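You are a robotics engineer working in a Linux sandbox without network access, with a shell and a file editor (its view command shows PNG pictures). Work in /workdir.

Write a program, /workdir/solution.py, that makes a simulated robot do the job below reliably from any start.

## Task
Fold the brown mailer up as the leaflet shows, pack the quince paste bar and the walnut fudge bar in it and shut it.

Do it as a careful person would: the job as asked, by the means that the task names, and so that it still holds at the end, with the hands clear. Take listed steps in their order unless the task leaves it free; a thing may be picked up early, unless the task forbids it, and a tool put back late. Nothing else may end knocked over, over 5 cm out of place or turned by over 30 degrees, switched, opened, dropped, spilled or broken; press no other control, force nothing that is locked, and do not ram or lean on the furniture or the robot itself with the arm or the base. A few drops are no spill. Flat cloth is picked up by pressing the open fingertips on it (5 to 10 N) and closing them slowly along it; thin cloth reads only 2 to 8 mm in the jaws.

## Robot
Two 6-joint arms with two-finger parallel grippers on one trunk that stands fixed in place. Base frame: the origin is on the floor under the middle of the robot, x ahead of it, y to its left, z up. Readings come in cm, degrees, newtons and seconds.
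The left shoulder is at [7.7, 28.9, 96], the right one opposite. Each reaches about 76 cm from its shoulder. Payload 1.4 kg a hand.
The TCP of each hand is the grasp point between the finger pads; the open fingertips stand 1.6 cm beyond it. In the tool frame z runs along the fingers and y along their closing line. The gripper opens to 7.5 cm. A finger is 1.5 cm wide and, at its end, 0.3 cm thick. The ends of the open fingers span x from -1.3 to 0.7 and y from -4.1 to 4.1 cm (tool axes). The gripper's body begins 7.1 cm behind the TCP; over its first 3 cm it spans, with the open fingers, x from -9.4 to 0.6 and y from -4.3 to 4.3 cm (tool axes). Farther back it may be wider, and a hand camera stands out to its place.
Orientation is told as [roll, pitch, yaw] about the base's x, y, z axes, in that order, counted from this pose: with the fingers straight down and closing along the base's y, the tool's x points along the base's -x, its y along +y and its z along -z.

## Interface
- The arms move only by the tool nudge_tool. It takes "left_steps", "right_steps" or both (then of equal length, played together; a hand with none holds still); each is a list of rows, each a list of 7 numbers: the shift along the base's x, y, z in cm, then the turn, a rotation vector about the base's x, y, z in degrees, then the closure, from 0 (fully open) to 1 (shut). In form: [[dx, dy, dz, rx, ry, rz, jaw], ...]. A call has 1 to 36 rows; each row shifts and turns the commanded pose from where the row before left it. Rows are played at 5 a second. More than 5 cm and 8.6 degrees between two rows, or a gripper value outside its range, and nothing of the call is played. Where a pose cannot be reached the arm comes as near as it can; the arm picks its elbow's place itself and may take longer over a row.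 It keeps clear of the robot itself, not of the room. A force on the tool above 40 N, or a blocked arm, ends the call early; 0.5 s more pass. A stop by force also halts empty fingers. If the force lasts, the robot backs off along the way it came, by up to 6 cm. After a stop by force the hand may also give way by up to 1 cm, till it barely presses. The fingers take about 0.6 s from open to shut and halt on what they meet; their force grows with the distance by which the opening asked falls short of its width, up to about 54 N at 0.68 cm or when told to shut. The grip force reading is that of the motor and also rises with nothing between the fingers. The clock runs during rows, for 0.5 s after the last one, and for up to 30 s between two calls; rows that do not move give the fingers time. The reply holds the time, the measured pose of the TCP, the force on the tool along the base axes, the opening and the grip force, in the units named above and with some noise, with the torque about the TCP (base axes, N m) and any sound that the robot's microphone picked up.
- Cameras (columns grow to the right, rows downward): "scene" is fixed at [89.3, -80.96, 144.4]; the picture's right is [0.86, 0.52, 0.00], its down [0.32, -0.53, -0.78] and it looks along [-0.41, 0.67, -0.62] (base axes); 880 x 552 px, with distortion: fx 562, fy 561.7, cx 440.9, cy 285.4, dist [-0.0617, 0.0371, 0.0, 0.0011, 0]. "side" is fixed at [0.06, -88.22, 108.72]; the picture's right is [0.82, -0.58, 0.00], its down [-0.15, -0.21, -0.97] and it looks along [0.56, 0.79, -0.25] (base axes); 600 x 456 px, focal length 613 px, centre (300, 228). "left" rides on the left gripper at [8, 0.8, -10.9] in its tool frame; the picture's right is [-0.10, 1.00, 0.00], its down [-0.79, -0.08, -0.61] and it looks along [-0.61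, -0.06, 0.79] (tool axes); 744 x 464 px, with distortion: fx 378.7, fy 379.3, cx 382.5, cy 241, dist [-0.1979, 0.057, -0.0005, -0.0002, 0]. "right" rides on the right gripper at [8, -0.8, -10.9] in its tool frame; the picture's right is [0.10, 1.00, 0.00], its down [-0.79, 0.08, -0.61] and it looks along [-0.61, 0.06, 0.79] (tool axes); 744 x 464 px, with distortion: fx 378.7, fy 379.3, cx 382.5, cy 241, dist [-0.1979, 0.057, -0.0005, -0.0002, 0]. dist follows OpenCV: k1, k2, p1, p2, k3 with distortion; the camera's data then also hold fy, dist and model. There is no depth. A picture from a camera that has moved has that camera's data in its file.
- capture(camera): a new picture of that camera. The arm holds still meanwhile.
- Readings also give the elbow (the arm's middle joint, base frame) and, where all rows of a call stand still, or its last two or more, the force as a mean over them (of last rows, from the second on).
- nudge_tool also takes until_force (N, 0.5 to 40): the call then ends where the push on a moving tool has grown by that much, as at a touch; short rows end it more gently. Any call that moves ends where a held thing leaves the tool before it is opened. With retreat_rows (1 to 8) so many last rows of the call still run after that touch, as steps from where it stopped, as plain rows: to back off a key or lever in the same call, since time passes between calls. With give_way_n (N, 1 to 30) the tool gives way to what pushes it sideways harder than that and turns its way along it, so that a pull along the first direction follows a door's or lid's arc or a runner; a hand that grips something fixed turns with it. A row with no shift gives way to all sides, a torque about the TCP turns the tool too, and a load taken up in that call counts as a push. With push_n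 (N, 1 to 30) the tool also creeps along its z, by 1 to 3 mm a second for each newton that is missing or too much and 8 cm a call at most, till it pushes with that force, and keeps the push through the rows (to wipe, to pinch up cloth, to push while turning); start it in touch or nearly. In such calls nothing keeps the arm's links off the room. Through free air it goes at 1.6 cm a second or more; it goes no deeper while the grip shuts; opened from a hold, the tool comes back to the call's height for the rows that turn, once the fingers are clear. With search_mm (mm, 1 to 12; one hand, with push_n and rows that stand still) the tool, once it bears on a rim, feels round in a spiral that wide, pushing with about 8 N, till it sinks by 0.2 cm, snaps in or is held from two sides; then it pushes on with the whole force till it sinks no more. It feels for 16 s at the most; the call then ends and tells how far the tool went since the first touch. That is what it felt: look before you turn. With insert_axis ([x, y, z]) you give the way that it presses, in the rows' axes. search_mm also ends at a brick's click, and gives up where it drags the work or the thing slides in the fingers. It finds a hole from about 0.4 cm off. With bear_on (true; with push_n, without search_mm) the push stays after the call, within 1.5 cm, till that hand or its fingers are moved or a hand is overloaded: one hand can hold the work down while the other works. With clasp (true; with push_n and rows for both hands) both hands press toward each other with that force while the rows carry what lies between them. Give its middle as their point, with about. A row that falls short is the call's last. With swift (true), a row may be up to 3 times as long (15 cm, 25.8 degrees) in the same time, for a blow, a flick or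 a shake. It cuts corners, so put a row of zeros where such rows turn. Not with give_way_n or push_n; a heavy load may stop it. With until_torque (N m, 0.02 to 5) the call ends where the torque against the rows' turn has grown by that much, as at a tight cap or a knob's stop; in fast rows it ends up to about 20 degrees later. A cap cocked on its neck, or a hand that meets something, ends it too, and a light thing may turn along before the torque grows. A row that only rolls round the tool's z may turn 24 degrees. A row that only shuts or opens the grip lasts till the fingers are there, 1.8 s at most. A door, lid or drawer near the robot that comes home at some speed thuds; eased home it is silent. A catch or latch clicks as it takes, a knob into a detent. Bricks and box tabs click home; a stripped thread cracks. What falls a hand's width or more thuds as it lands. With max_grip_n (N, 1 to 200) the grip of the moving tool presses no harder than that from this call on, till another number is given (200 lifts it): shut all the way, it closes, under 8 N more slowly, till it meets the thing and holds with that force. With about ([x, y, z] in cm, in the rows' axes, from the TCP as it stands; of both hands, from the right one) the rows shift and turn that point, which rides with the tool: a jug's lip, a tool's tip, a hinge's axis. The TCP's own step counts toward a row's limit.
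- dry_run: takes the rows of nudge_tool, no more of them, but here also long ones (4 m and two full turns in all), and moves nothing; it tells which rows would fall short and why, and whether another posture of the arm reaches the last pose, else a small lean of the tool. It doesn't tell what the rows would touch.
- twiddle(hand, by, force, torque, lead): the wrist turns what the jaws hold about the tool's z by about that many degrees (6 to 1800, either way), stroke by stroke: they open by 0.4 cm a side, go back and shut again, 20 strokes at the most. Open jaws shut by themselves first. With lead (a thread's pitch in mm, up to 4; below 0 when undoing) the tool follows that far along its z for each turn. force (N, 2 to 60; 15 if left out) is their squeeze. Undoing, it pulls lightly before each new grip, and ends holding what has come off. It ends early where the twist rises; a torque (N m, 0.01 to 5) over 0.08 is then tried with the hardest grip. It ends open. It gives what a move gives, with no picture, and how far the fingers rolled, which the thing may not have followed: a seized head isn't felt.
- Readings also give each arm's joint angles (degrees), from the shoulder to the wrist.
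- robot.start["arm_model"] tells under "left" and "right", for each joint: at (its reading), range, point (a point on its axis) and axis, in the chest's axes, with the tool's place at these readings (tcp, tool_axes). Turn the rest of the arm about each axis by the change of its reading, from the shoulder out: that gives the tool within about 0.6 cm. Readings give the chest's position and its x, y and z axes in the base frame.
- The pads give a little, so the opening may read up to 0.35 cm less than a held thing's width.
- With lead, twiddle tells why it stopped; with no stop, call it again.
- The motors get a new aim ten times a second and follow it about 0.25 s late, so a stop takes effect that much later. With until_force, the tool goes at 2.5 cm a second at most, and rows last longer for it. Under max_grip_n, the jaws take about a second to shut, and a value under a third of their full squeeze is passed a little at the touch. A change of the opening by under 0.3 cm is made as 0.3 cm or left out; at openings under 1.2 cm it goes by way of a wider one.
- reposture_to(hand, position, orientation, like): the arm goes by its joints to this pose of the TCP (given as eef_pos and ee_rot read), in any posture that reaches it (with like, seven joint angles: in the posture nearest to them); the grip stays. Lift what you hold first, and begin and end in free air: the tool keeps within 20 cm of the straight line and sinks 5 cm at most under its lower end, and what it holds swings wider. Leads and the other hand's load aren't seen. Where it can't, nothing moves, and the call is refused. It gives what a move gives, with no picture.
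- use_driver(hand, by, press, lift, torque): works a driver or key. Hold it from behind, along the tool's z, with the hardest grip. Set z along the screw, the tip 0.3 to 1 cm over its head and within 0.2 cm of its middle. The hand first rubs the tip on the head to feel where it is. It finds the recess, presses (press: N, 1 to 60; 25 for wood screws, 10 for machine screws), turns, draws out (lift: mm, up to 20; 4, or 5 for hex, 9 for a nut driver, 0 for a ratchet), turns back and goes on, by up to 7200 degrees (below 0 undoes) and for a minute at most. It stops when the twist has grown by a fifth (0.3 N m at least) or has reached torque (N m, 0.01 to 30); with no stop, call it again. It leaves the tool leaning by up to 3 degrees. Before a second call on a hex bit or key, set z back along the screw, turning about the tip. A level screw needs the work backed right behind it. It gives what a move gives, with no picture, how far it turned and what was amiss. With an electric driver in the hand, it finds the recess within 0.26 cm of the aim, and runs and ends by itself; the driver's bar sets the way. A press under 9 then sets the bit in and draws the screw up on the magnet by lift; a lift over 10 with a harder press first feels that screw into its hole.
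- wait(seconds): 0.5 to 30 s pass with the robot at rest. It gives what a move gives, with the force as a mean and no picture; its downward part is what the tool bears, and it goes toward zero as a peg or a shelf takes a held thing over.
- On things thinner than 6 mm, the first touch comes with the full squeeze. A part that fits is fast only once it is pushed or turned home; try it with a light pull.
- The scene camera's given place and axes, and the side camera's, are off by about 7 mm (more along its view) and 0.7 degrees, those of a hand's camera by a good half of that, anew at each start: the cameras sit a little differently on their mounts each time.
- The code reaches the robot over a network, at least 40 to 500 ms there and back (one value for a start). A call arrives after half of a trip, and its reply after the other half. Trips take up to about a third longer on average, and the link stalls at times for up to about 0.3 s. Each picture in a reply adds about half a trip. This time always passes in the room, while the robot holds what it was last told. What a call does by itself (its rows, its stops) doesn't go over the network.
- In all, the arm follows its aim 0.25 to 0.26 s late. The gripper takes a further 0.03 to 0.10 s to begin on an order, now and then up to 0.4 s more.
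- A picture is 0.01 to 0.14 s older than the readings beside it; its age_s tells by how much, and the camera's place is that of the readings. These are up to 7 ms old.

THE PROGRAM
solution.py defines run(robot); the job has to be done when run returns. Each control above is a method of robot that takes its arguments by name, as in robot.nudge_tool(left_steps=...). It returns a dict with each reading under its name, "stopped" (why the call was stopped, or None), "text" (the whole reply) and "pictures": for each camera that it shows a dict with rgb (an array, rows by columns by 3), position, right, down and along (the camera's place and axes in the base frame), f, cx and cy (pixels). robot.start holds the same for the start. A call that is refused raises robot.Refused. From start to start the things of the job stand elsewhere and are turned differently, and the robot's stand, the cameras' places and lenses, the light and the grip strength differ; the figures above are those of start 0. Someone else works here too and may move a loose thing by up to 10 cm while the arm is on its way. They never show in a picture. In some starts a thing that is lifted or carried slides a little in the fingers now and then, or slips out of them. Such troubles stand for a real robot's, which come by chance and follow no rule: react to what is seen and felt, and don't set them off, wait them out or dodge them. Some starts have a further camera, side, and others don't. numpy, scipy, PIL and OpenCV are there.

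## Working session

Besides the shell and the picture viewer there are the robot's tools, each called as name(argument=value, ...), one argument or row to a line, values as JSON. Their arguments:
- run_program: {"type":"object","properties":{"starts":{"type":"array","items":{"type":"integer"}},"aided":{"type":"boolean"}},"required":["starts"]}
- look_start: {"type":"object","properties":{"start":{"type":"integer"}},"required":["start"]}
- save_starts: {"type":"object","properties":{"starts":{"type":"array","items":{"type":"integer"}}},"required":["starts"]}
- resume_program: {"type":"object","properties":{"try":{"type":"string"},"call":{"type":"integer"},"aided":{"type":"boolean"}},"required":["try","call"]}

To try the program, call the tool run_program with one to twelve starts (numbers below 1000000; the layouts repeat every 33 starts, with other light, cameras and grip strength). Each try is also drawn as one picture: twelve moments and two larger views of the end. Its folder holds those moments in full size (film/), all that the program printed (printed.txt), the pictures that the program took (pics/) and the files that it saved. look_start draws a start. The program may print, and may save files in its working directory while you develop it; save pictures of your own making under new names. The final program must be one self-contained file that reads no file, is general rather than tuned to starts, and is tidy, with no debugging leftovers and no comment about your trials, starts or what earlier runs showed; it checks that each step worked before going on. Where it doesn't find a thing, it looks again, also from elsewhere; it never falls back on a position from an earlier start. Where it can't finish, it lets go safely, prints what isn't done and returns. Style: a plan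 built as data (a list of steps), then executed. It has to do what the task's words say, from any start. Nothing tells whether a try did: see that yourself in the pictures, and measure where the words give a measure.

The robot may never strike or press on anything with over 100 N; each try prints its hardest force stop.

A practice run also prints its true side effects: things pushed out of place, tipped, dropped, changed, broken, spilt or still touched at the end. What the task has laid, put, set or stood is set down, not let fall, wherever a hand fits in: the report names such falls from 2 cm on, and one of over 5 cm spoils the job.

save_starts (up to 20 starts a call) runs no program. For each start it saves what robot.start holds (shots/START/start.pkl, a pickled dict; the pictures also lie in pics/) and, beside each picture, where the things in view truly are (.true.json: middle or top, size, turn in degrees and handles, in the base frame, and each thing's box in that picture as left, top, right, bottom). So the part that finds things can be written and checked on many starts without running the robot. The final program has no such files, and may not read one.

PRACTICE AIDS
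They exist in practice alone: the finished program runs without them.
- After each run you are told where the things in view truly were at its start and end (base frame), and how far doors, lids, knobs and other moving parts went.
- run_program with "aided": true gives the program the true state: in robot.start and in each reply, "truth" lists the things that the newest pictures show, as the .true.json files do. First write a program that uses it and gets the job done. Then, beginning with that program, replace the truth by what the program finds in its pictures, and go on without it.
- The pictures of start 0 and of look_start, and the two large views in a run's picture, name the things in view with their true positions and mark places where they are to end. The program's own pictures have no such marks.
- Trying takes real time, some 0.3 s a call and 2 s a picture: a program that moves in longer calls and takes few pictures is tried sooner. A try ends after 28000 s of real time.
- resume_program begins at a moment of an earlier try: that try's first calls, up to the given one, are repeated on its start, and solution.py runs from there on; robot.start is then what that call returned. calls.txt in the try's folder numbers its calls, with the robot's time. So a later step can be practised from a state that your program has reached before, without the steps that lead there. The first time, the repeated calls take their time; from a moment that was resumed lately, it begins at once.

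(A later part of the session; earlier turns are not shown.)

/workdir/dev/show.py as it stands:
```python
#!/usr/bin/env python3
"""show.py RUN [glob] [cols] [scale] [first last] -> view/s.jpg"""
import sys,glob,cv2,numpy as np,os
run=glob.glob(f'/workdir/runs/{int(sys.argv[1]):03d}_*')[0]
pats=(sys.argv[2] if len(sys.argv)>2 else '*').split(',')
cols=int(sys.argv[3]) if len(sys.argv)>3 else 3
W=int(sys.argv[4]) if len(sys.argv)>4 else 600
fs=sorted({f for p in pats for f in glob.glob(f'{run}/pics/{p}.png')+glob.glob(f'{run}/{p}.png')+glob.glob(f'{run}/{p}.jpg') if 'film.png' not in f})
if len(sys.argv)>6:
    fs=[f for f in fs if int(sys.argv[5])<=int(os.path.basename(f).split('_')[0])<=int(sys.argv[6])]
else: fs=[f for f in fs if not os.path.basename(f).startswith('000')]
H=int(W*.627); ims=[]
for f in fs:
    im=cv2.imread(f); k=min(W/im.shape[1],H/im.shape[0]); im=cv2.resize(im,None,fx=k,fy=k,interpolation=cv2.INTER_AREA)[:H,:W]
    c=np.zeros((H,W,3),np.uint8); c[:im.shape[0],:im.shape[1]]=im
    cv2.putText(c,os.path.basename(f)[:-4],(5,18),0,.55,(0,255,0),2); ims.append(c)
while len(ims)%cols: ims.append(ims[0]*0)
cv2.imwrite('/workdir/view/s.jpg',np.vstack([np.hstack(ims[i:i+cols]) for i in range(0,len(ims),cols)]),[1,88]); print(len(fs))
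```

```bash
cd /workdir; cat src/10_base.py src/20_mailer.py src/30_arm.py src/50_body.py
```

```text
"""Fold the brown mailer, pack the two bars in it and shut it.

Lengths are in cm, angles in degrees, forces in N. The mailer's own axes are u (to its right), v (toward its lid)
and z (up from the table). A filter fits a hinged model of the mailer to its outline in the pictures and learns
the errors of the arms and cameras along with it. PLAN, at the end, lists the steps and the check on each.
"""
from dataclasses import dataclass, field, replace

import cv2
import numpy as np
from scipy.ndimage import map_coordinates
from scipy.spatial.transform import Rotation

TABLE = 74.0
HANDS = ("left", "right")
SIDE = {"left": -1, "right": 1}
OTHER = {"left": "right", "right": "left"}
UP = np.array([0.0, 0.0, 1.0])


class Trouble(Exception):
    """A step did not go as it should."""


# ---------------------------------------------------------------- geometry

def vec(*values):
    return np.array(values, float)


def unit(vector):
    return vector / (np.linalg.norm(vector, axis=-1, keepdims=True) + 1e-12)


def sin(degrees):
    return np.sin(np.radians(degrees))


def cos(degrees):
    return np.cos(np.radians(degrees))


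def turn(vector):
    return cv2.Rodrigues(np.radians(np.asarray(vector, float)))[0]


def turn_between(first, second):
    return Rotation.from_matrix(second @ first.T).as_rotvec(degrees=True)


def pose(position, axes):
    matrix = np.eye(4)
    matrix[:3, :3], matrix[:3, 3] = axes, position
    return matrix


def swing(pivot, vector):
    """The motion that turns about a point."""
    axes = turn(vector)
    return pose(pivot - axes @ pivot, axes)


def shifted(error):
    """The motion by a shift and a turn, given as six numbers."""
    return pose(error[:3], turn(error[3:6]))


def carry(matrix, points):
    return np.asarray(points, float) @ matrix[:3, :3].T + matrix[:3, 3]


def squared(axes):
    left, _, right = np.linalg.svd(np.asarray(axes, float))
    return left @ right


def wrap(degrees):
    return (degrees + 180) % 360 - 180


# ---------------------------------------------------------------- the mailer

BOARD = 0.3
CREASE_STIFFNESS = 0.028        # N cm per degree, for each cm of crease


def both_halves(half):
    return half + [(-u, v) for u, v in reversed(half)]


@dataclass
class Panel:
    """A piece of the flat blank, hinged to its parent along u or v; `out` points away from the hinge."""
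    parent: str
    hinge: float
    out: tuple
    corners: list

    def __post_init__(self):
        self.out = vec(*self.out, 0)
        self.axis = np.cross(self.out, UP)
        self.pivot = self.out * self.hinge + UP * BOARD / 2
        corners = np.array([(u, v, BOARD / 2) for u, v in self.corners])
        if np.cross(corners, np.roll(corners, -1, 0))[:, 2].sum() < 0:
            corners = corners[::-1]
        outward = corners @ self.out
        self.reach = outward.max() - self.hinge
        self.stiffness = CREASE_STIFFNESS * np.ptp(corners[outward < outward.min() + 0.01] @ self.axis)
        rim, along = [], []
        for a, b in zip(corners, np.roll(corners, -1, 0)):
            count = max(1, round(np.linalg.norm(b - a) / 0.45))
            rim += [a + (b - a) * (i + 0.5) / count for i in range(count)]
            along += [unit(b - a)] * count
        self.rim, self.along = np.array(rim), np.array(along)


def blank():
    panels = {
        "floor": Panel(None, 0, (0, 1), both_halves([(9.32, -5.65), (9.32, 5.65)])),
        "front wall": Panel("floor", 5.65, (0, -1), both_halves(
            [(0.3, -10.75), (0.85, -11.15), (1.07, -11.78), (9, -11.78), (9, -5.65)])),
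        "back wall": Panel("floor", 5.65, (0, 1), both_halves([(9, 5.65), (9, 11.76)])),
        "lid": Panel("back wall", 11.76, (0, 1), both_halves([(8.22, 11.76), (8.22, 22.7)])),
        "tuck flap": Panel("lid", 22.7, (0, 1), both_halves(
            [(7.72, 22.7), (7.72, 26.2), (7.44, 27.2), (6.7, 27.93), (5.72, 28.22)])),
    }
    ear = [(9, 5.97), (13.9, 5.97), (14.2, 6.25), (14.2, 10.03), (11.75, 11.39), (9, 11.59)]
    inner = [(16.1, 5.39), (22, 5.1), (22, 4.05), (22.27, 3.85), (22.27, 2.1), (22, 1.9)]
    wing = [(8.22, 12), (9.4, 12.36), (10.6, 13.1), (12.05, 14.72), (13.38, 16.75), (13.38, 20.3), (8.22, 22.1)]
    for side, s in SIDE.items():
        for name, parent, hinge, corners in (
                ("front ear", "front wall", 9, [(u, -v) for u, v in ear]),
                ("back ear", "back wall", 9, ear),
                ("outer wall", "floor", 9.32, [(9.32, -5.8), (15.42, -5.8), (15.42, 5.8), (9.32, 5.8)]),
                ("wall top", f"{side} outer wall", 15.42, [(15.42, -5.42), (16.1, -5.4), (16.1, 5.4), (15.42, 5.42)]),
                ("inner wall", f"{side} wall top", 16.1, inner + [(u, -v) for u, v in reversed(inner)]),
                ("wing", "lid", 8.22, wing)):
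            panels[f"{side} {name}"] = Panel(parent, hinge, (s, 0), [(s * u, v) for u, v in corners])
    return panels


PANELS = blank()
CREASES = list(PANELS)[1:]


def panel_poses(place, angles):
    """Where each panel is carried to, for the mailer at (x, y, yaw) with these crease angles."""
    poses = {"floor": pose((place[0], place[1], TABLE), turn(UP * place[2]))}
    for name, angle in zip(CREASES, angles):
        panel = PANELS[name]
        poses[name] = poses[panel.parent] @ swing(panel.pivot, panel.axis * angle)
    return poses


def hangs_on(name):
    """The creases between the floor and this panel."""
    return [] if name == "floor" else [name] + hangs_on(PANELS[name].parent)


# ---------------------------------------------------------------- the arms

TIP = vec(0, 0, 1.6)
FULL_OPENING = 7.5
FINGERS_DOWN = np.diag([-1.0, 1.0, -1.0])
JOINTS = [0, 1, 3, 4, 5, 6]
STIFFNESS = vec(80, 80, 80, 10, 10, 10)             # N m per radian
STRENGTH = vec(11.5, 11.5, 11.5, 2.8, 2.8, 2.8)     # N m
FLEX = 0.07                                         # the links' share in a joint's give, which its reading misses
FRICTION = vec(0.25, 0.6, 0.55, 0.5, 0.35, 0.3)     # degrees by which a joint trails its command
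# An arm's flaws: joint offsets, its foot's shift and turn, its camera's shift and turn.
FLAW_SPREAD = vec(1.5, 1.5, 1.5, 3, 3, 3, 1, 0.7, 0.5, 0.4, 0.4, 0.4, 0.3, 0.3, 0.3, 0.4, 0.4, 0.4)


def hand_parts(opening):
    """The hand as convex parts, each given by its corners in the tool's axes."""
    def block(xs, ys, zs):
        return np.array([(x, y, z) for x in xs for y in ys for z in zs], float)
    blade = [(0.7, 0, 1.6), (0.7, 0.3, 1.6), (-0.7, 0, 1.6), (-0.7, 0.3, 1.6), (-4.5, 0, -2), (-4.5, 1.2, -2)]
    finger = np.vstack([blade, block((0.9, -9), (0, 2.5), (-4.7, -6.5))]) + (0, opening / 2, 0)
    return [finger, finger * (1, -1, 1), block((0.9, -9.4), (-4.5, 4.5), (-6, -9)),
            block((-1.3, -7.3), (-3, 3), (-9, -24))]


class Arm:
    """One arm: its kinematics, its last readings and its last command."""

    def __init__(self, name, start):
        model, chest = start["arm_model"][name], np.array(start["chest position"])
        self.name = name
        self.zero = np.array(model["at"])[JOINTS]
        self.limits = np.array(model["range"])[JOINTS].T
        self.points = np.array(model["point"])[JOINTS] + chest
        self.axes = unit(np.array(model["axis"])[JOINTS])
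        self.tool = pose(np.array(model["tcp"]) + chest, squared(np.array(model["tool_axes"]).T))
        self.flaws, self.asked = np.zeros(len(FLAW_SPREAD)), np.array(start[f"{name}_joint angles"])[JOINTS]
        self.read(start)
        self.jaw = round(1 - self.opening / FULL_OPENING, 2)
        self.take_as_commanded()

    def read(self, reply):
        tilt = Rotation.from_euler("xyz", reply[f"{self.name}_ee_rot"], degrees=True).as_matrix()
        joints = np.array(reply[f"{self.name}_joint angles"])[JOINTS]
        self.joints = joints - FLEX * (self.asked - joints)
        self.flex = self.chain(self.joints)[0] @ np.linalg.inv(self.chain(joints)[0])
        self.reading = self.flex @ pose(reply[f"{self.name}_eef_pos"], tilt @ FINGERS_DOWN)
        self.opening = reply[f"{self.name}_width"]
        self.force = np.array(reply[f"{self.name}_ft_force"])

    def take_as_commanded(self):
        self.command, self.goal, self.asked, self.lead = self.reading, self.joints, self.joints, np.zeros(6)
        self.aim = Aim(self.tip(), self.true_pose()[:3, :3], self.jaw)

    def chain(self, joints):
        """The tool's pose, and a point on each joint's axis with that axis."""
        motion, points, axes = np.eye(4), [], []
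        for point, axis, angle in zip(self.points, self.axes, joints - self.zero):
            points.append(motion[:3, :3] @ point + motion[:3, 3])
            axes.append(motion[:3, :3] @ axis)
            motion = motion @ swing(point, axis * angle)
        return motion @ self.tool, np.array(points), np.array(axes)

    def foot(self, flaws):
        return pose(flaws[6:9], np.eye(3)) @ swing(self.points[0], flaws[9:12])

    def correction(self, joints, flaws):
        """The motion from where the tool is read to where it is."""
        return self.foot(flaws) @ self.chain(joints + flaws[:6])[0] @ np.linalg.inv(self.chain(joints)[0])

    def true_pose(self):
        return self.correction(self.joints, self.flaws) @ self.reading

    def tip(self, at=TIP):
        return carry(self.true_pose(), at)

    def solve(self, target, joints):
        """The joint readings that bring the tool truly to a pose, and by how far they miss it."""
        target = np.linalg.inv(self.foot(self.flaws)) @ target
        for _ in range(40):
            tool, points, axes = self.chain(joints + self.flaws[:6])
            gap = np.r_[target[:3, 3] - tool[:3, 3], 20 * np.radians(turn_between(tool[:3, :3], target[:3, :3]))]
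            if np.linalg.norm(gap) < 0.005:
                break
            slope = np.vstack([np.cross(axes, tool[:3, 3] - points).T, 20 * axes.T])
            step = np.degrees(np.linalg.solve(slope.T @ slope + 0.5 * np.eye(6), slope.T @ gap))
            joints = np.clip(joints + step * min(1, 20 / abs(step).max()), self.limits[0] + 1, self.limits[1] - 1)
        return joints, np.linalg.norm(gap)

    def posture(self, aim):
        """Like solve, but from an easy posture that faces the aim."""
        x, y, _ = carry(aim.pose(), (0, 0, -18)) - self.points[0]
        easy = vec(self.zero[0], 15, 85, 50, 90, 0)
        now = self.chain(easy)[0][:3, 3] - self.points[0]
        easy[0] += self.axes[0, 2] * np.degrees(np.arctan2(y, x) - np.arctan2(now[1], now[0]))
        return self.solve(aim.pose(), easy)

    def command_for(self, aim):
        """The joint angles to ask for, to take the arm on to an aim: they lead it by its friction and give."""
        goal, miss = self.solve(aim.pose(), self.goal)
        if miss > 0.5:
            raise Trouble(f"the {self.name} hand cannot reach {np.round(aim.point, 1)}")
        self.lead = np.clip(self.lead + 2 * (goal - self.goal), -FRICTION, FRICTION)
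        self.goal = goal
        tool, points, axes = self.chain(goal)
        torque = np.cross(axes, carry(tool, aim.at) - points) @ aim.force / 100
        torque /= max(1, abs(torque / STRENGTH).max())
        return goal + self.lead + (1 + FLEX) * np.degrees(torque / STIFFNESS)


@dataclass
class Aim:
    """Where a point of the tool is to be, how the tool stands, the jaws' closure and the push at that point."""
    point: np.ndarray
    axes: np.ndarray
    jaw: float
    force: np.ndarray = field(default_factory=lambda: np.zeros(3))
    at: np.ndarray = field(default_factory=TIP.copy)

    def pose(self):
        return pose(self.point - self.axes @ self.at, self.axes)

    def toward(self, other, share):
        def mix(a, b):
            return a + (b - a) * share
        return Aim(mix(carry(self.pose(), other.at), other.point),
                   turn(turn_between(self.axes, other.axes) * share) @ self.axes,
                   mix(self.jaw, other.jaw), mix(self.force, other.force), other.at)

    def moved(self, shift, force=(0, 0, 0)):
        return replace(self, point=self.point + shift, force=vec(*force))


# ---------------------------------------------------------------- moving

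LONGEST_LEAD = vec(4, 4, 2.5)


class Body:
    """The robot with what it believes: moves the hands to true poses and takes pictures."""

    def __init__(self, robot):
        self.robot = robot
        self.arms = {name: Arm(name, robot.start) for name in HANDS}
        self.belief = Belief(self.arms)
        self.sounds = []

    def read(self, reply):
        for arm in self.arms.values():
            arm.read(reply)
        self.sounds.append(reply.get("heard", ""))

    def wait(self, seconds):
        self.read(self.robot.wait(seconds=seconds))

    def picture(self, camera):
        return Picture(camera, self.robot.capture(camera=camera)["pictures"][camera], self.arms)

    def reaches(self, routes, margin=2):
        for hand, route in routes.items():
            arm = self.arms[hand]
            joints = arm.posture(route[0])[0]
            for aim in route:
                joints, miss = arm.solve(aim.pose(), joints)
                if miss > 0.1 or abs(joints - arm.limits).min() < margin:
                    return False
        return True

    def travel(self, aims, pace=3.0):
        """Go straight through free air, turning the tools the way round that their wrists allow."""
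        routes = {}
        for hand, aim in aims.items():
            arm = self.arms[hand]
            first, last = arm.goal, arm.posture(aim)[0]
            routes[hand] = [replace(arm.aim.toward(aim, share),
                                    axes=arm.chain(first + (last - first) * share + arm.flaws[:6])[0][:3, :3])
                            for share in (1 / 3, 2 / 3)] + [aim]
        self.move(routes, pace)

    def move(self, routes, pace=2.0, rest=0, **options):
        """Take hands through their aims in step with each other, by `pace` cm a row, and slow down at the end."""
        routes = {hand: [route] if isinstance(route, Aim) else route for hand, route in routes.items()}
        arms = [self.arms[hand] for hand in routes]
        saved = [(arm.aim, arm.goal, arm.lead) for arm in arms]
        commands, legs = [], list(zip(*routes.values()))
        try:
            for number, leg in enumerate(legs, 1):
                count = max(rows_between(arm.aim, aim, pace) for arm, aim in zip(arms, leg))
                shares = np.arange(1, count + 1) / count
                for share in np.r_[shares[:-1], 1 - 0.25 / count, 1] if number == len(legs) else shares:
                    aims = [arm.aim.toward(aim, share) for arm, aim in zip(arms, leg)]
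                    commands.append([(arm.command_for(aim), aim.jaw) for arm, aim in zip(arms, aims)])
                for arm, aim in zip(arms, leg):
                    arm.aim = aim
        except Trouble:
            for arm, state in zip(arms, saved):
                arm.aim, arm.goal, arm.lead = state
            raise
        self.play(arms, commands + commands[-1:] * rest, **options)

    def play(self, arms, commands, **options):
        """Send the hands' commands as rows, in as few calls as they fit in."""
        rows = {arm.name: [] for arm in arms}
        for command in commands:
            goals = [arm.chain(joints)[0] for arm, (joints, _) in zip(arms, command)]
            steps = [np.r_[goal[:3, 3] - arm.command[:3, 3], turn_between(arm.command[:3, :3], goal[:3, :3])]
                     for arm, goal in zip(arms, goals)]
            parts = 1 + int(max(max(np.linalg.norm(step[:3]) / 4.9, np.linalg.norm(step[3:]) / 8.4) for step in steps))
            for arm, step, goal, (joints, jaw) in zip(arms, steps, goals, command):
                arm.command, arm.asked, arm.jaw = goal, joints, float(np.clip(jaw, 0, 1))
                rows[arm.name] += [[*(step / parts).tolist(), arm.jaw]] * parts
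        for first in range(0, len(rows[arms[0].name]), 36):
            reply = self.robot.nudge_tool(**{f"{hand}_steps": own[first:first + 36] for hand, own in rows.items()},
                                          **options)
            fault = reply["stopped"] or next((f"{key}: {reply[key]}" for key in reply if "out of reach" in key), None)
            if fault:
                for arm in arms:
                    arm.asked = np.array(reply[f"{arm.name}_joint angles"])[JOINTS]
            self.read(reply)
            if fault:
                for arm in arms:
                    arm.take_as_commanded()
                if "held thing left" in fault:
                    return
                raise Trouble(f"the move was cut short ({fault})")

    def trace(self, routes, pace=0.5, rest=0):
        """Push hands from aim to aim, and after each aim make up for what they fell short of it."""
        leads = {hand: np.zeros(3) for hand in routes}
        for aims in zip(*routes.values()):
            self.move({hand: aim.moved(leads[hand], aim.force) for hand, aim in zip(routes, aims)}, pace, rest)
            for hand, aim in zip(routes, aims):
                miss = aim.point - self.arms[hand].tip(aim.at)
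                leads[hand] = np.clip(leads[hand] + 0.8 * miss, -LONGEST_LEAD, LONGEST_LEAD)

    def at(self, u, v, z):
        """A point given in the mailer's axes."""
        return carry(self.belief.poses()["floor"], (u, v, z))

    def way(self, u, v, z):
        """A direction given in the mailer's axes."""
        return turn(UP * self.belief.place[2]) @ vec(u, v, z)

    def panel(self, name, angles=()):
        """A panel's pose, with some creases at other angles than they are believed to be."""
        return panel_poses(self.belief.place, [dict(angles).get(c, self.belief.angle(c)) for c in CREASES])[name]

    def local(self, point):
        return carry(np.linalg.inv(self.belief.poses()["floor"]), point)


def rows_between(first, second, pace):
    distance = np.linalg.norm(carry(first.pose(), second.at) - second.point)
    twist = np.linalg.norm(turn_between(first.axes, second.axes))
    return int(np.ceil(max(distance / pace, twist / 7, np.linalg.norm(second.force - first.force) / 4,
                           abs(second.jaw - first.jaw) * 3, 0.1)))


def leaning(lean, toward, camera):
    """A tool that leans from upright toward one level direction, with its camera toward another."""
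    upright = np.stack([unit(camera), np.cross(-UP, unit(camera)), -UP], 1)
    return turn(np.cross(UP, unit(toward)) * lean) @ upright


def bearing(degrees):
    return vec(cos(degrees), sin(degrees), 0)


def pad(axes, toward, opening=FULL_OPENING):
    """The inner corner of the fingertip that lies toward a direction, in the tool's axes."""
    return TIP + (0, np.sign(axes[:, 1] @ toward) * opening / 2, 0)
```

```bash
cd /workdir; cat src/60_skills.py src/65_bars.py
```

```text
# ---------------------------------------------------------------- handling the card

TABLE_FRICTION = 0.42
AHEAD = vec(1, 0, 0)


def level(vector):
    return vector * (1, 1, 0)


def hand_toward(direction):
    return "left" if direction[1] > 0 else "right"


def homeward(body, hand, point):
    return unit(level(body.arms[hand].points[0] - point))


def ease_off(body, shifts):
    """Take the push off hands where they have got to, and draw them away."""
    routes = {}
    for hand, shift in shifts.items():
        arm = body.arms[hand]
        here = replace(arm.aim, point=arm.tip(arm.aim.at))
        routes[hand] = [here.moved(0.1 * unit(shift)), here.moved(shift)]
    body.move(routes)


def drag(body, shift, twist, press=9):
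    """Slide and turn the flat blank under two fingertips, or slide it under one where only one reaches."""
    middle, shares = body.at(0, 0, BOARD), np.linspace(0, 1, 7)
    near = hand_toward(middle)
    for spots, twist in (({hand: 8 * bearing(-90 * SIDE[hand] - twist / 2) for hand in HANDS}, twist),
                         ({near: 4 * homeward(body, near, middle)}, 0)):
        routes = {}
        for hand, spot in spots.items():
            points = np.array([middle + shift * share + turn(UP * twist * share) @ spot for share in shares])
            home = homeward(body, hand, points[3])
            tool, ways = leaning(32, home, home), unit(np.gradient(points, axis=0))
            down = Aim(points[0], tool, 1)
            routes[hand] = [down.moved(6 * UP), down.moved(0.5 * UP), down.moved(0, -press * UP)]
            routes[hand] += [Aim(point, tool, 1, press * (TABLE_FRICTION * way - UP)) for point, way in zip(points, ways)]
        if body.reaches(routes):
            break
    body.move({hand: route[:2] for hand, route in routes.items()}, pace=3)
    body.move({hand: route[2:] for hand, route in routes.items()}, pace=1, rest=1)
    ease_off(body, {hand: 6 * UP for hand in routes})
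    body.belief.state[Belief.PLACE] += shift + UP * twist


def hold_down(body, hand, point, tool, press=20):
    down = Aim(point, tool, 1)
    body.move({hand: [down.moved(-7 * tool[:, 2]), down.moved(-0.7 * tool[:, 2])]}, pace=3)
    body.move({hand: down.moved(0, -press * UP)}, pace=0.6)


def against_holder(body, hand, aims, **options):
    """Take one hand through its aims while the other holds the mailer down and takes up half the sideways push."""
    hold = body.arms[OTHER[hand]].aim
    body.move({hand: aims, OTHER[hand]: [hold.moved(0, hold.force * UP - level(aim.force) / 2) for aim in aims]},
              **options)


def spot(name, reach, along, depth=0.0):
    """A point of the flat blank: from a panel's hinge outward, along the hinge, and below the panel's middle."""
    panel = PANELS[name]
    return panel.pivot + panel.out * reach + panel.axis * along - UP * depth


def springback(name, angle):
    """The moment with which a crease resists being folded slowly."""
    return PANELS[name].stiffness * min(angle, 0.35 * angle + 12)


def pry(body, hand, name, along, push=15, angle=34):
    """Press a finger against a flat panel's edge and raise it by friction, so that it stays a little off the table."""
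    panel = PANELS[name]
    out = body.way(*panel.out)
    tool = leaning(15, out, np.cross(out, UP) * -np.sign(np.cross(out, UP)[0]))
    edge = spot(name, panel.reach, along, 0.05)
    touch = Aim(body.at(*edge), tool, 0.55, at=pad(tool, out, 0.45 * FULL_OPENING))
    body.move({hand: [touch.moved(1.2 * out + 5 * UP), touch.moved(1.2 * out + 0.7 * UP)]}, pace=3)
    route = [touch.moved(1.2 * out, -2 * UP), touch.moved(0, -2 * UP - 5 * out), touch.moved(0, -2 * UP - push * out)]
    against_holder(body, hand, route, pace=0.5)
    route = []
    for now in np.linspace(0, angle, 5):
        place = body.panel(name, {name: now})
        force = place[:3, :3] @ (-push * panel.out + UP * (1 + 2 * springback(name, now) / panel.reach))
        route.append(replace(touch, point=carry(place, edge), force=force))
    against_holder(body, hand, route, pace=0.2, rest=10)
    here = replace(touch, point=body.arms[hand].tip(touch.at))
    against_holder(body, hand, [here.moved(0.5 * out), here.moved(2 * out)], pace=1)


def pressing(body, name, angles, point, tool, extra=0.0):
    """The aim at which a shut fingertip holds a panel, and the creases that it hangs on, at these angles."""
    place = body.panel(name, angles)
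    force = springback(name, angles[name]) / ((point - PANELS[name].pivot) @ PANELS[name].out) + extra
    return Aim(carry(place, point), tool, 1, place[:3, 2] * force)


def near_side(body):
    """The sign of u on the robot's side, when the mailer lies crosswise."""
    return -np.sign(body.way(1, 0, 0)[0])


def wall_aims(body, name, angles, reach=4.6, **options):
    """The aims at which a fingertip holds the front or the back wall at these angles."""
    panel = PANELS[name]
    point = spot(name, reach, 3 * near_side(body) * panel.axis[0], 0.4)
    tool = leaning(55, body.way(*panel.out), -AHEAD)
    return [pressing(body, name, {name: angle}, point, tool, **options) for angle in angles]


def slip_under(body, hand, name, u, depth):
    """Slide a shut fingertip along the table under the raised edge of a panel."""
    panel = PANELS[name]
    out = body.way(*panel.out)
    low = Aim(body.at(u, 0, 0.3) + out * (panel.hinge + panel.reach), leaning(55, out, -AHEAD), 1)
    body.move({hand: [low.moved(2 * out + 2 * UP), low.moved(1.5 * out, -1.5 * UP)]}, pace=1.5)
    body.trace({hand: [low.moved(-share * depth * out, -3 * out) for share in (0.3, 0.7, 1)]})


def raise_front_wall(body):
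    back, u = body.way(0, 1, 0), 3 * near_side(body)
    hand = hand_toward(-back)
    hold_down(body, OTHER[hand], body.at(u, 2, BOARD), leaning(25, back, -AHEAD))
    pry(body, hand, "front wall", -u)
    body.look()
    slip_under(body, hand, "front wall", u, 1.8)
    body.trace({hand: wall_aims(body, "front wall", (25, 45, 65, 85, 100, 100))})
    body.move({hand: [aim.moved(0) for aim in wall_aims(body, "front wall", (70, 40))]})
    ease_off(body, {hand: -6 * back + 5 * UP, OTHER[hand]: 3 * back + 9 * UP})
    body.belief.guess("front wall", 55, 10)


def raise_back_wall(body):
    back, u = body.way(0, 1, 0), 3 * near_side(body)
    hand, tool = hand_toward(back), leaning(32, -back, -AHEAD)
    body.move({hand: Aim(body.at(0, 30, 8), leaning(15, back, -AHEAD), 0.55)}, pace=3)
    body.move({OTHER[hand]: [Aim(body.at(0, -8, 11), tool, 1), Aim(body.at(0, 10, 9), tool, 1)]}, pace=3)
    hold_down(body, OTHER[hand], body.at(u, 17.5, BOARD), tool)
    pry(body, hand, "tuck flap", u)
    ease_off(body, {OTHER[hand]: 8 * UP})
    body.look()
    hold_down(body, OTHER[hand], body.at(u, -1.5, BOARD), tool)
    slip_under(body, hand, "tuck flap", u, 3)
    tool = leaning(55, back, -AHEAD)

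    def around(radius, angle):
        return Aim(body.at(u, 5.65 + radius * cos(angle), radius * sin(angle)), tool, 1)

    body.move({hand: [around(19.7 - angle / 90, angle) for angle in range(10, 101, 15)]}, pace=1.2, rest=8)
    body.move({hand: [around(20, 80), around(24, 55), around(25, 30), around(17, 11)]}, pace=2.5)
    body.trace({hand: [around(9, 19)] + wall_aims(body, "back wall", (40, 55, 70, 85, 100, 100))})
    body.picture('scene')
    body.move({hand: [aim.moved(0) for aim in wall_aims(body, "back wall", (70, 40))]})
    ease_off(body, {hand: 5 * back + 1 * UP, OTHER[hand]: -3 * back + 9 * UP})
    body.belief.guess("back wall", 55, 10)


def squeeze_walls(body, angle=150):
    """Fold the front and the back wall toward each other, so far that they spring back to upright."""
    walls = {hand_toward(body.way(*PANELS[name].out)): name for name in ("front wall", "back wall")}
    outs = {hand: body.way(*PANELS[name].out) for hand, name in walls.items()}
    firsts = {hand: wall_aims(body, name, [body.belief.angle(name)], 5.2)[0] for hand, name in walls.items()}
    body.move({hand: [aim.moved(6 * outs[hand] + 6 * UP), aim.moved(4 * outs[hand]), aim.moved(outs[hand])]
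               for hand, aim in firsts.items()}, pace=2)
    routes = {}
    for hand, name in walls.items():
        routes[hand] = [aim.moved(0, level(aim.force) * 0.7) for aim in wall_aims(body, name, (70, 85), 4.9)]
        routes[hand] += wall_aims(body, name, (100, 115, 130), 4.9)
        routes[hand] += wall_aims(body, name, [141], 4.9, extra=6) + wall_aims(body, name, [angle] * 3, 4.9, extra=13)
    body.trace(routes, rest=2)
    body.wait(4)
    body.picture('scene')
    body.move({hand: [aim.moved(0, aim.force * share) for aim, share in zip(wall_aims(body, name, (120, 95, 70)), (0.6, 0.1, 0))]
               for hand, name in walls.items()}, pace=1)
    body.move({hand: body.arms[hand].aim.moved(6 * outs[hand] + 2 * UP) for hand in HANDS})
    for name in walls.values():
        body.belief.guess(name, 88, 6)


def turn_by_front_wall(body, hand, goal):
    """Pinch the standing front wall and turn the mailer as far toward a place as the wrist allows."""
    place, wall = body.belief.place.copy(), body.panel("front wall")
    gap = np.r_[goal[:2] - place[:2], wrap(goal[2] - place[2])]
    grip, floor = carry(wall, spot("front wall", 2.6, 0)), body.panel("floor")
    upright = wall[:3, :3] @ PANELS["front wall"].out

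    def stroke(side, share):
        across = side * wall[:3, 0]
        start = pose(grip, np.stack([across, np.cross(-upright, across), -upright], 1))
        places = [panel_poses(place + gap * part, [])["floor"] @ np.linalg.inv(floor) @ start
                  for part in np.linspace(0, share, 7)]
        return [Aim(there[:3, 3], there[:3, :3], 1) for there in places]

    side, share = next((side, share) for share in np.linspace(1, 0, 11) for side in (1, -1)
                       if body.reaches({hand: stroke(side, share)}, margin=8))
    route = stroke(side, share)
    start = replace(route[0], jaw=0.55)
    body.move({hand: replace(body.arms[hand].aim, point=level(body.arms[hand].aim.point) + UP * (TABLE + 12))})
    body.travel({hand: start.moved(9 * upright)})
    body.move({hand: start})
    body.move({hand: route[0]}, rest=4, max_grip_n=15)
    body.move({hand: route[1:]}, pace=1)
    end = replace(route[-1], jaw=0.6)
    body.move({hand: [end, end]}, rest=2)
    body.move({hand: end.moved(9 * UP)})
    body.belief.state[Belief.PLACE] += gap * share


def in_box(hand, out=15, back=28, roll=0):
    """A tool that leans to its own side and toward the robot, its camera turned from the robot toward that side."""
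    up = unit(vec(-np.tan(np.radians(back)), -SIDE[hand] * np.tan(np.radians(out)), 1))
    return leaning(np.degrees(np.arccos(up[2])), level(up), bearing(180 + SIDE[hand] * roll))


def fold_ear(body, hand, wall, angle=146):
    """Sweep an ear inward past square. The fingertip pushes low, so that the ear's wall is swayed little."""
    name, end = f"{hand} {wall} ear", 1 if wall == "back" else -1

    def aim(now, reach, height):
        back = np.interp(now, (30, 90), (10, 20) if wall == "back" else (20, 5))
        point = vec(SIDE[hand] * (9 + reach), end * (5.65 + height), -0.25)
        push = pressing(body, name, {name: now}, point, in_box(hand, 30, back, -72))
        return push.moved(0, push.force - UP * np.linalg.norm(push.force) * 0.6 * (now > 80))

    first = aim(body.belief.angle(name) - 25, 4.4, 2.2).moved(0)
    outside = first.moved(body.way(SIDE[hand] * 6, 0, 0))
    body.move({hand: [outside.moved(8 * UP), outside, first]}, pace=2)
    path = [(10, 4.4, 2.2), (40, 4.3, 2.4), (70, 4, 2.8), (95, 3.7, 2.6), (115, 3.7, 2.1), (132, 3.7, 1.7)]
    body.trace({hand: [aim(*step) for step in path + [(angle, 3.7, 1.3)] * 3]}, rest=1)
    body.move({hand: [aim(115, 3.7, 1.5).moved(0, -UP), aim(90, 3.7, 1.5).moved(0), aim(65, 3.7, 1.5).moved(0)]}, pace=1)
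    body.move({hand: body.arms[hand].aim.moved(body.way(SIDE[hand] * 6, 0, 4))})
    body.belief.guess(name, 85, 10)


def flap(hand, rise, curl):
    """The crease angles of a side flap whose outer wall has risen and whose inner wall has curled so far."""
    return {f"{hand} outer wall": rise, f"{hand} wall top": curl / 2, f"{hand} inner wall": curl / 2}


def astride(body, hand, lean, back=25):
    """A tool whose jaws close across a side wall, leaning outward and toward the robot."""
    front = body.way(0, -1, 0)
    return turn(np.cross(UP, body.way(SIDE[hand], 0, 0)) * lean) @ leaning(back, front, front)


def pry_flap(body, hand, push=8):
    """Press a finger against a side flap's edge and curl it up by friction."""
    name, out = f"{hand} inner wall", body.way(SIDE[hand], 0, 0)
    edge = spot(name, 5.9, 0, 0.05)

    def aim(curl, push):
        place, tool = body.panel(name, flap(hand, 0, curl)), astride(body, hand, 15 - curl / 3, 0)
        force = place[:3, :3] @ (-push * PANELS[name].out + UP * (1 + 2 * springback(name, curl / 2) / 5.9))
        return Aim(carry(place, edge), tool, 0.55, force, pad(tool, out, 0.45 * FULL_OPENING))

    touch = aim(0, 0).moved(0)
    body.move({hand: [touch.moved(1.2 * out + 5 * UP), touch.moved(1.2 * out + 0.7 * UP)]}, pace=3)
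    against_holder(body, hand, [touch.moved(1.2 * out, -2 * UP), touch.moved(0, -2 * UP - 0.8 * push * out)], pace=0.5)
    for curl, share in ((0, 0.8), (10, 1), (25, 1), (40, 0.8), (55, 0.6)):
        against_holder(body, hand, [aim(curl, push * share)], pace=0.2, rest=6 * (curl > 50))
    here = replace(body.arms[hand].aim, point=body.arms[hand].tip(touch.at))
    against_holder(body, hand, [here.moved(0.5 * out), here.moved(4.5 * out)], pace=1)


def roll_aims(body, hand, path):
    """Aims for the inner fingertip on a side flap. Where no opening is given, the outer one backs the outer wall."""
    name, out = f"{hand} inner wall", body.way(SIDE[hand], 0, 0)
    point, aims = spot(name, 4.4, 0, 0.2) - (0, 1, 0), []
    for rise, curl, lean, opening in path:
        tool = astride(body, hand, lean, np.interp(lean, (30, 55), (25, 12)))
        push = pressing(body, name, flap(hand, rise, curl), point, tool)
        if opening is None:
            opening = (9.55 - abs(body.local(push.point)[0])) / cos(lean)
            push.force = push.force * UP - 2 * out
        aims.append(replace(push, jaw=1 - opening / FULL_OPENING, at=pad(tool, -out, opening)))
    return aims


def straighten_walls(body, hand):
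    """Nudge the front and the back wall upright: leaning, they hold their ears too high for a side flap to roll over."""
    out, back = body.way(SIDE[hand], 0, 0), body.way(0, 1, 0)
    touch = Aim(body.at(SIDE[hand] * 7.5, -6.2, 3.2), in_box(hand, 30, 20, -72), 1)
    body.travel({hand: touch.moved(-3.5 * back + 8 * UP)})
    body.move({hand: [touch.moved(-3.5 * back), touch.moved(0, 2 * back)]}, pace=1.5, rest=6)
    body.move({hand: [touch.moved(-1.5 * back), touch.moved(-3 * back + 11 * UP)]}, pace=1.5)
    touch = Aim(body.at(SIDE[hand] * 7.8, 6.5, 2.8), astride(body, hand, 50, 0), 1)
    way_in = [touch.moved(10 * out + 5 * back + 10 * UP), touch.moved(8 * out + 5 * back), touch.moved(5 * back)]
    body.travel({hand: touch.moved(10 * out - 8 * back + 12 * UP)})
    body.move({hand: way_in}, pace=2.5)
    body.move({hand: touch.moved(0, -2 * back)}, pace=1, rest=6)
    body.move({hand: [touch.moved(1.5 * back), touch.moved(8 * out + 2 * back), touch.moved(12 * out + 8 * UP)]})


def hold_floor(body, hand):
    tool = in_box(hand, 10, 24)
    body.travel({hand: Aim(body.at(SIDE[hand] * 4, -5, 13), tool, 1)})
    hold_down(body, hand, body.at(SIDE[hand] * 2, -0.3, BOARD), tool)


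def leave_floor(body, hand):
    ease_off(body, {hand: -12 * in_box(hand, 10, 24)[:, 2]})
    body.move({hand: body.arms[hand].aim.moved(body.way(SIDE[hand] * 14, 0, 0))}, pace=3)


def roll_flap(body, hand):
    """Roll a side flap up, over the ears and down into the box, and squeeze it till its tabs click into the floor."""
    out = body.way(SIDE[hand], 0, 0)
    if body.belief.angle(f"{hand} outer wall") < 25:
        low = Aim(body.at(SIDE[hand] * 21.5, -1, 0.4), astride(body, hand, 55, 12), 1)
        body.move({hand: [low.moved(3 * out + 2 * UP), low.moved(2 * out), low.moved(-0.8 * out)]}, pace=1.5)
        path = [(10, 28, 55, 0), (30, 40, 55, 0), (50, 50, 45, 3), (70, 62, 35, 6)]
    else:
        path = [(40, 45, 35, 6), (60, 58, 35, 6)]
        body.travel({hand: roll_aims(body, hand, path)[0].moved(2 * out + 2 * UP)})
    body.trace({hand: roll_aims(body, hand, path + [(84, 78, 30, 6.6), (90, 95, 22, None), (90, 110, 14, None)])})
    leave_floor(body, OTHER[hand])
    body.trace({hand: roll_aims(body, hand, [(90, 120, 6, None)] + [(90, curl, 0, None) for curl in (135, 150, 162)])})
    lock_flap(body, hand)


def lock_flap(body, hand):
    """Squeeze a rolled flap till its tabs stand over the slots, then ease the grip and stroke it down till they click."""
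    arm, tool = body.arms[hand], astride(body, hand, 0)
    shut = Aim(body.at(SIDE[hand] * 8.8, -1, 2.1), tool, 1)
    body.sounds.clear()
    for squeeze, grip, push in ((25, 6, 8), (35, 5, 12), (45, 8, 15)):
        body.move({hand: replace(shut.moved(body.way(-SIDE[hand] * 0.5, 0, 0)), jaw=0.58)}, rest=2)
        body.move({hand: shut}, rest=8, max_grip_n=squeeze)
        if arm.opening < 1.2:
            body.move({hand: shut}, rest=4, max_grip_n=grip)
            body.move({hand: shut.moved(-0.5 * UP, -push * UP)}, rest=6)
        if "click" in "".join(body.sounds):
            break
    here = replace(shut, point=arm.tip())
    body.move({hand: [here, replace(here, jaw=0.5)]}, rest=2)
    body.move({hand: arm.aim.moved(-9 * tool[:, 2])})


# ---------------------------------------------------------------- handling the bars

BAR_GRIP = 5


@dataclass
class Bar:
    """A bar with its size, the hand on whose side it lies and its place (x, y, yaw) as last seen."""
    name: str
    size: np.ndarray
    hand: str
    place: np.ndarray = None


def bar_grips(body, bar, leans=(20, 30, 40)):
    """The ways to take a bar across its middle that its hand reaches; the tool leans toward one end of it."""
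    middle, end = vec(*bar.place[:2], TABLE + 0.5), bearing(bar.place[2])
    end = end * np.sign(end @ homeward(body, bar.hand, middle))
    grips = [Aim(middle, leaning(lean, side * end, side * end), 0) for lean in leans for side in (1, -1)]
    return [grip for grip in grips if body.reaches({bar.hand: [grip.moved(8 * UP), grip]}, margin=5)]


def take_bar(body, bar, grip):
    hand, arm = bar.hand, body.arms[bar.hand]
    body.move({hand: [grip.moved(3 * UP), grip]}, pace=1.5)
    body.move({hand: replace(grip, jaw=1)}, rest=9, max_grip_n=BAR_GRIP)
    if abs(arm.opening - bar.size[1]) > 0.6:
        raise Trouble(f"the {bar.name} is not in the jaws")


def set_bar_down(body, bar, aim):
    """Lower a held bar till it rests, open the jaws a little and draw them out."""
    hand = bar.hand
    body.move({hand: [aim.moved(1.5 * UP), aim.moved(-0.2 * UP)]}, pace=1.2, rest=1)
    free = replace(aim, jaw=1 - (bar.size[1] + 0.9) / FULL_OPENING)
    body.move({hand: free}, rest=3)
    body.move({hand: [free.moved(2.5 * UP), free.moved(9 * UP)]}, pace=1.5)


def pack_bar(body, bar, height):
    """Lay a bar lengthwise in the middle of the box, on whatever lies there already."""
    hand, out = bar.hand, body.way(SIDE[bar.hand], 0, 0)
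    grip = bar_grips(body, bar, [20])[0]
    body.travel({hand: grip.moved(9 * UP)})
    take_bar(body, bar, grip)
    inside = Aim(body.at(0, -0.2, height + 0.8), turn(body.way(11, 0, 0)) @ leaning(20, out, out), 1)
    above = replace(inside, point=body.at(0, -1.5, 8.5))
    body.move({hand: body.arms[hand].aim.moved(2 * UP)}, pace=1)
    body.travel({hand: replace(inside, point=body.at(SIDE[hand] * 22, -3, 3))}, pace=2)
    body.move({hand: [above.moved(20 * out), above]}, pace=2)
    body.picture('scene'); body.picture(hand)
    body.move({hand: replace(inside, point=body.at(0, -0.6, 6))}, pace=1)
    set_bar_down(body, bar, inside)
    body.move({hand: replace(body.arms[hand].aim, point=body.at(SIDE[hand] * 22, -6, 14))}, pace=3)
```

```bash
cd /workdir; ls runs/053_start22 runs/053_start22/film runs/053_start22/pics | tail -40; python3 dev/show.py 053 'film/*' 3 600
```

```text
runs/053_start22:
calls.txt
film
film.png
pics
printed.txt
snaps.pkl
solution.py

runs/053_start22/film:
00_625s.png
01_649s.png
02_649s.png
03_649s.png
04_649s.png
05_685s.png
06_685s.png
07_685s.png
08_685s.png
09_687s.png
10_687s.png
11_687s.png

runs/053_start22/pics:
366_scene.json
366_scene.png
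367_scene.json
367_scene.png
382_scene.json
382_scene.png
384_scene.json
384_scene.png
12
```

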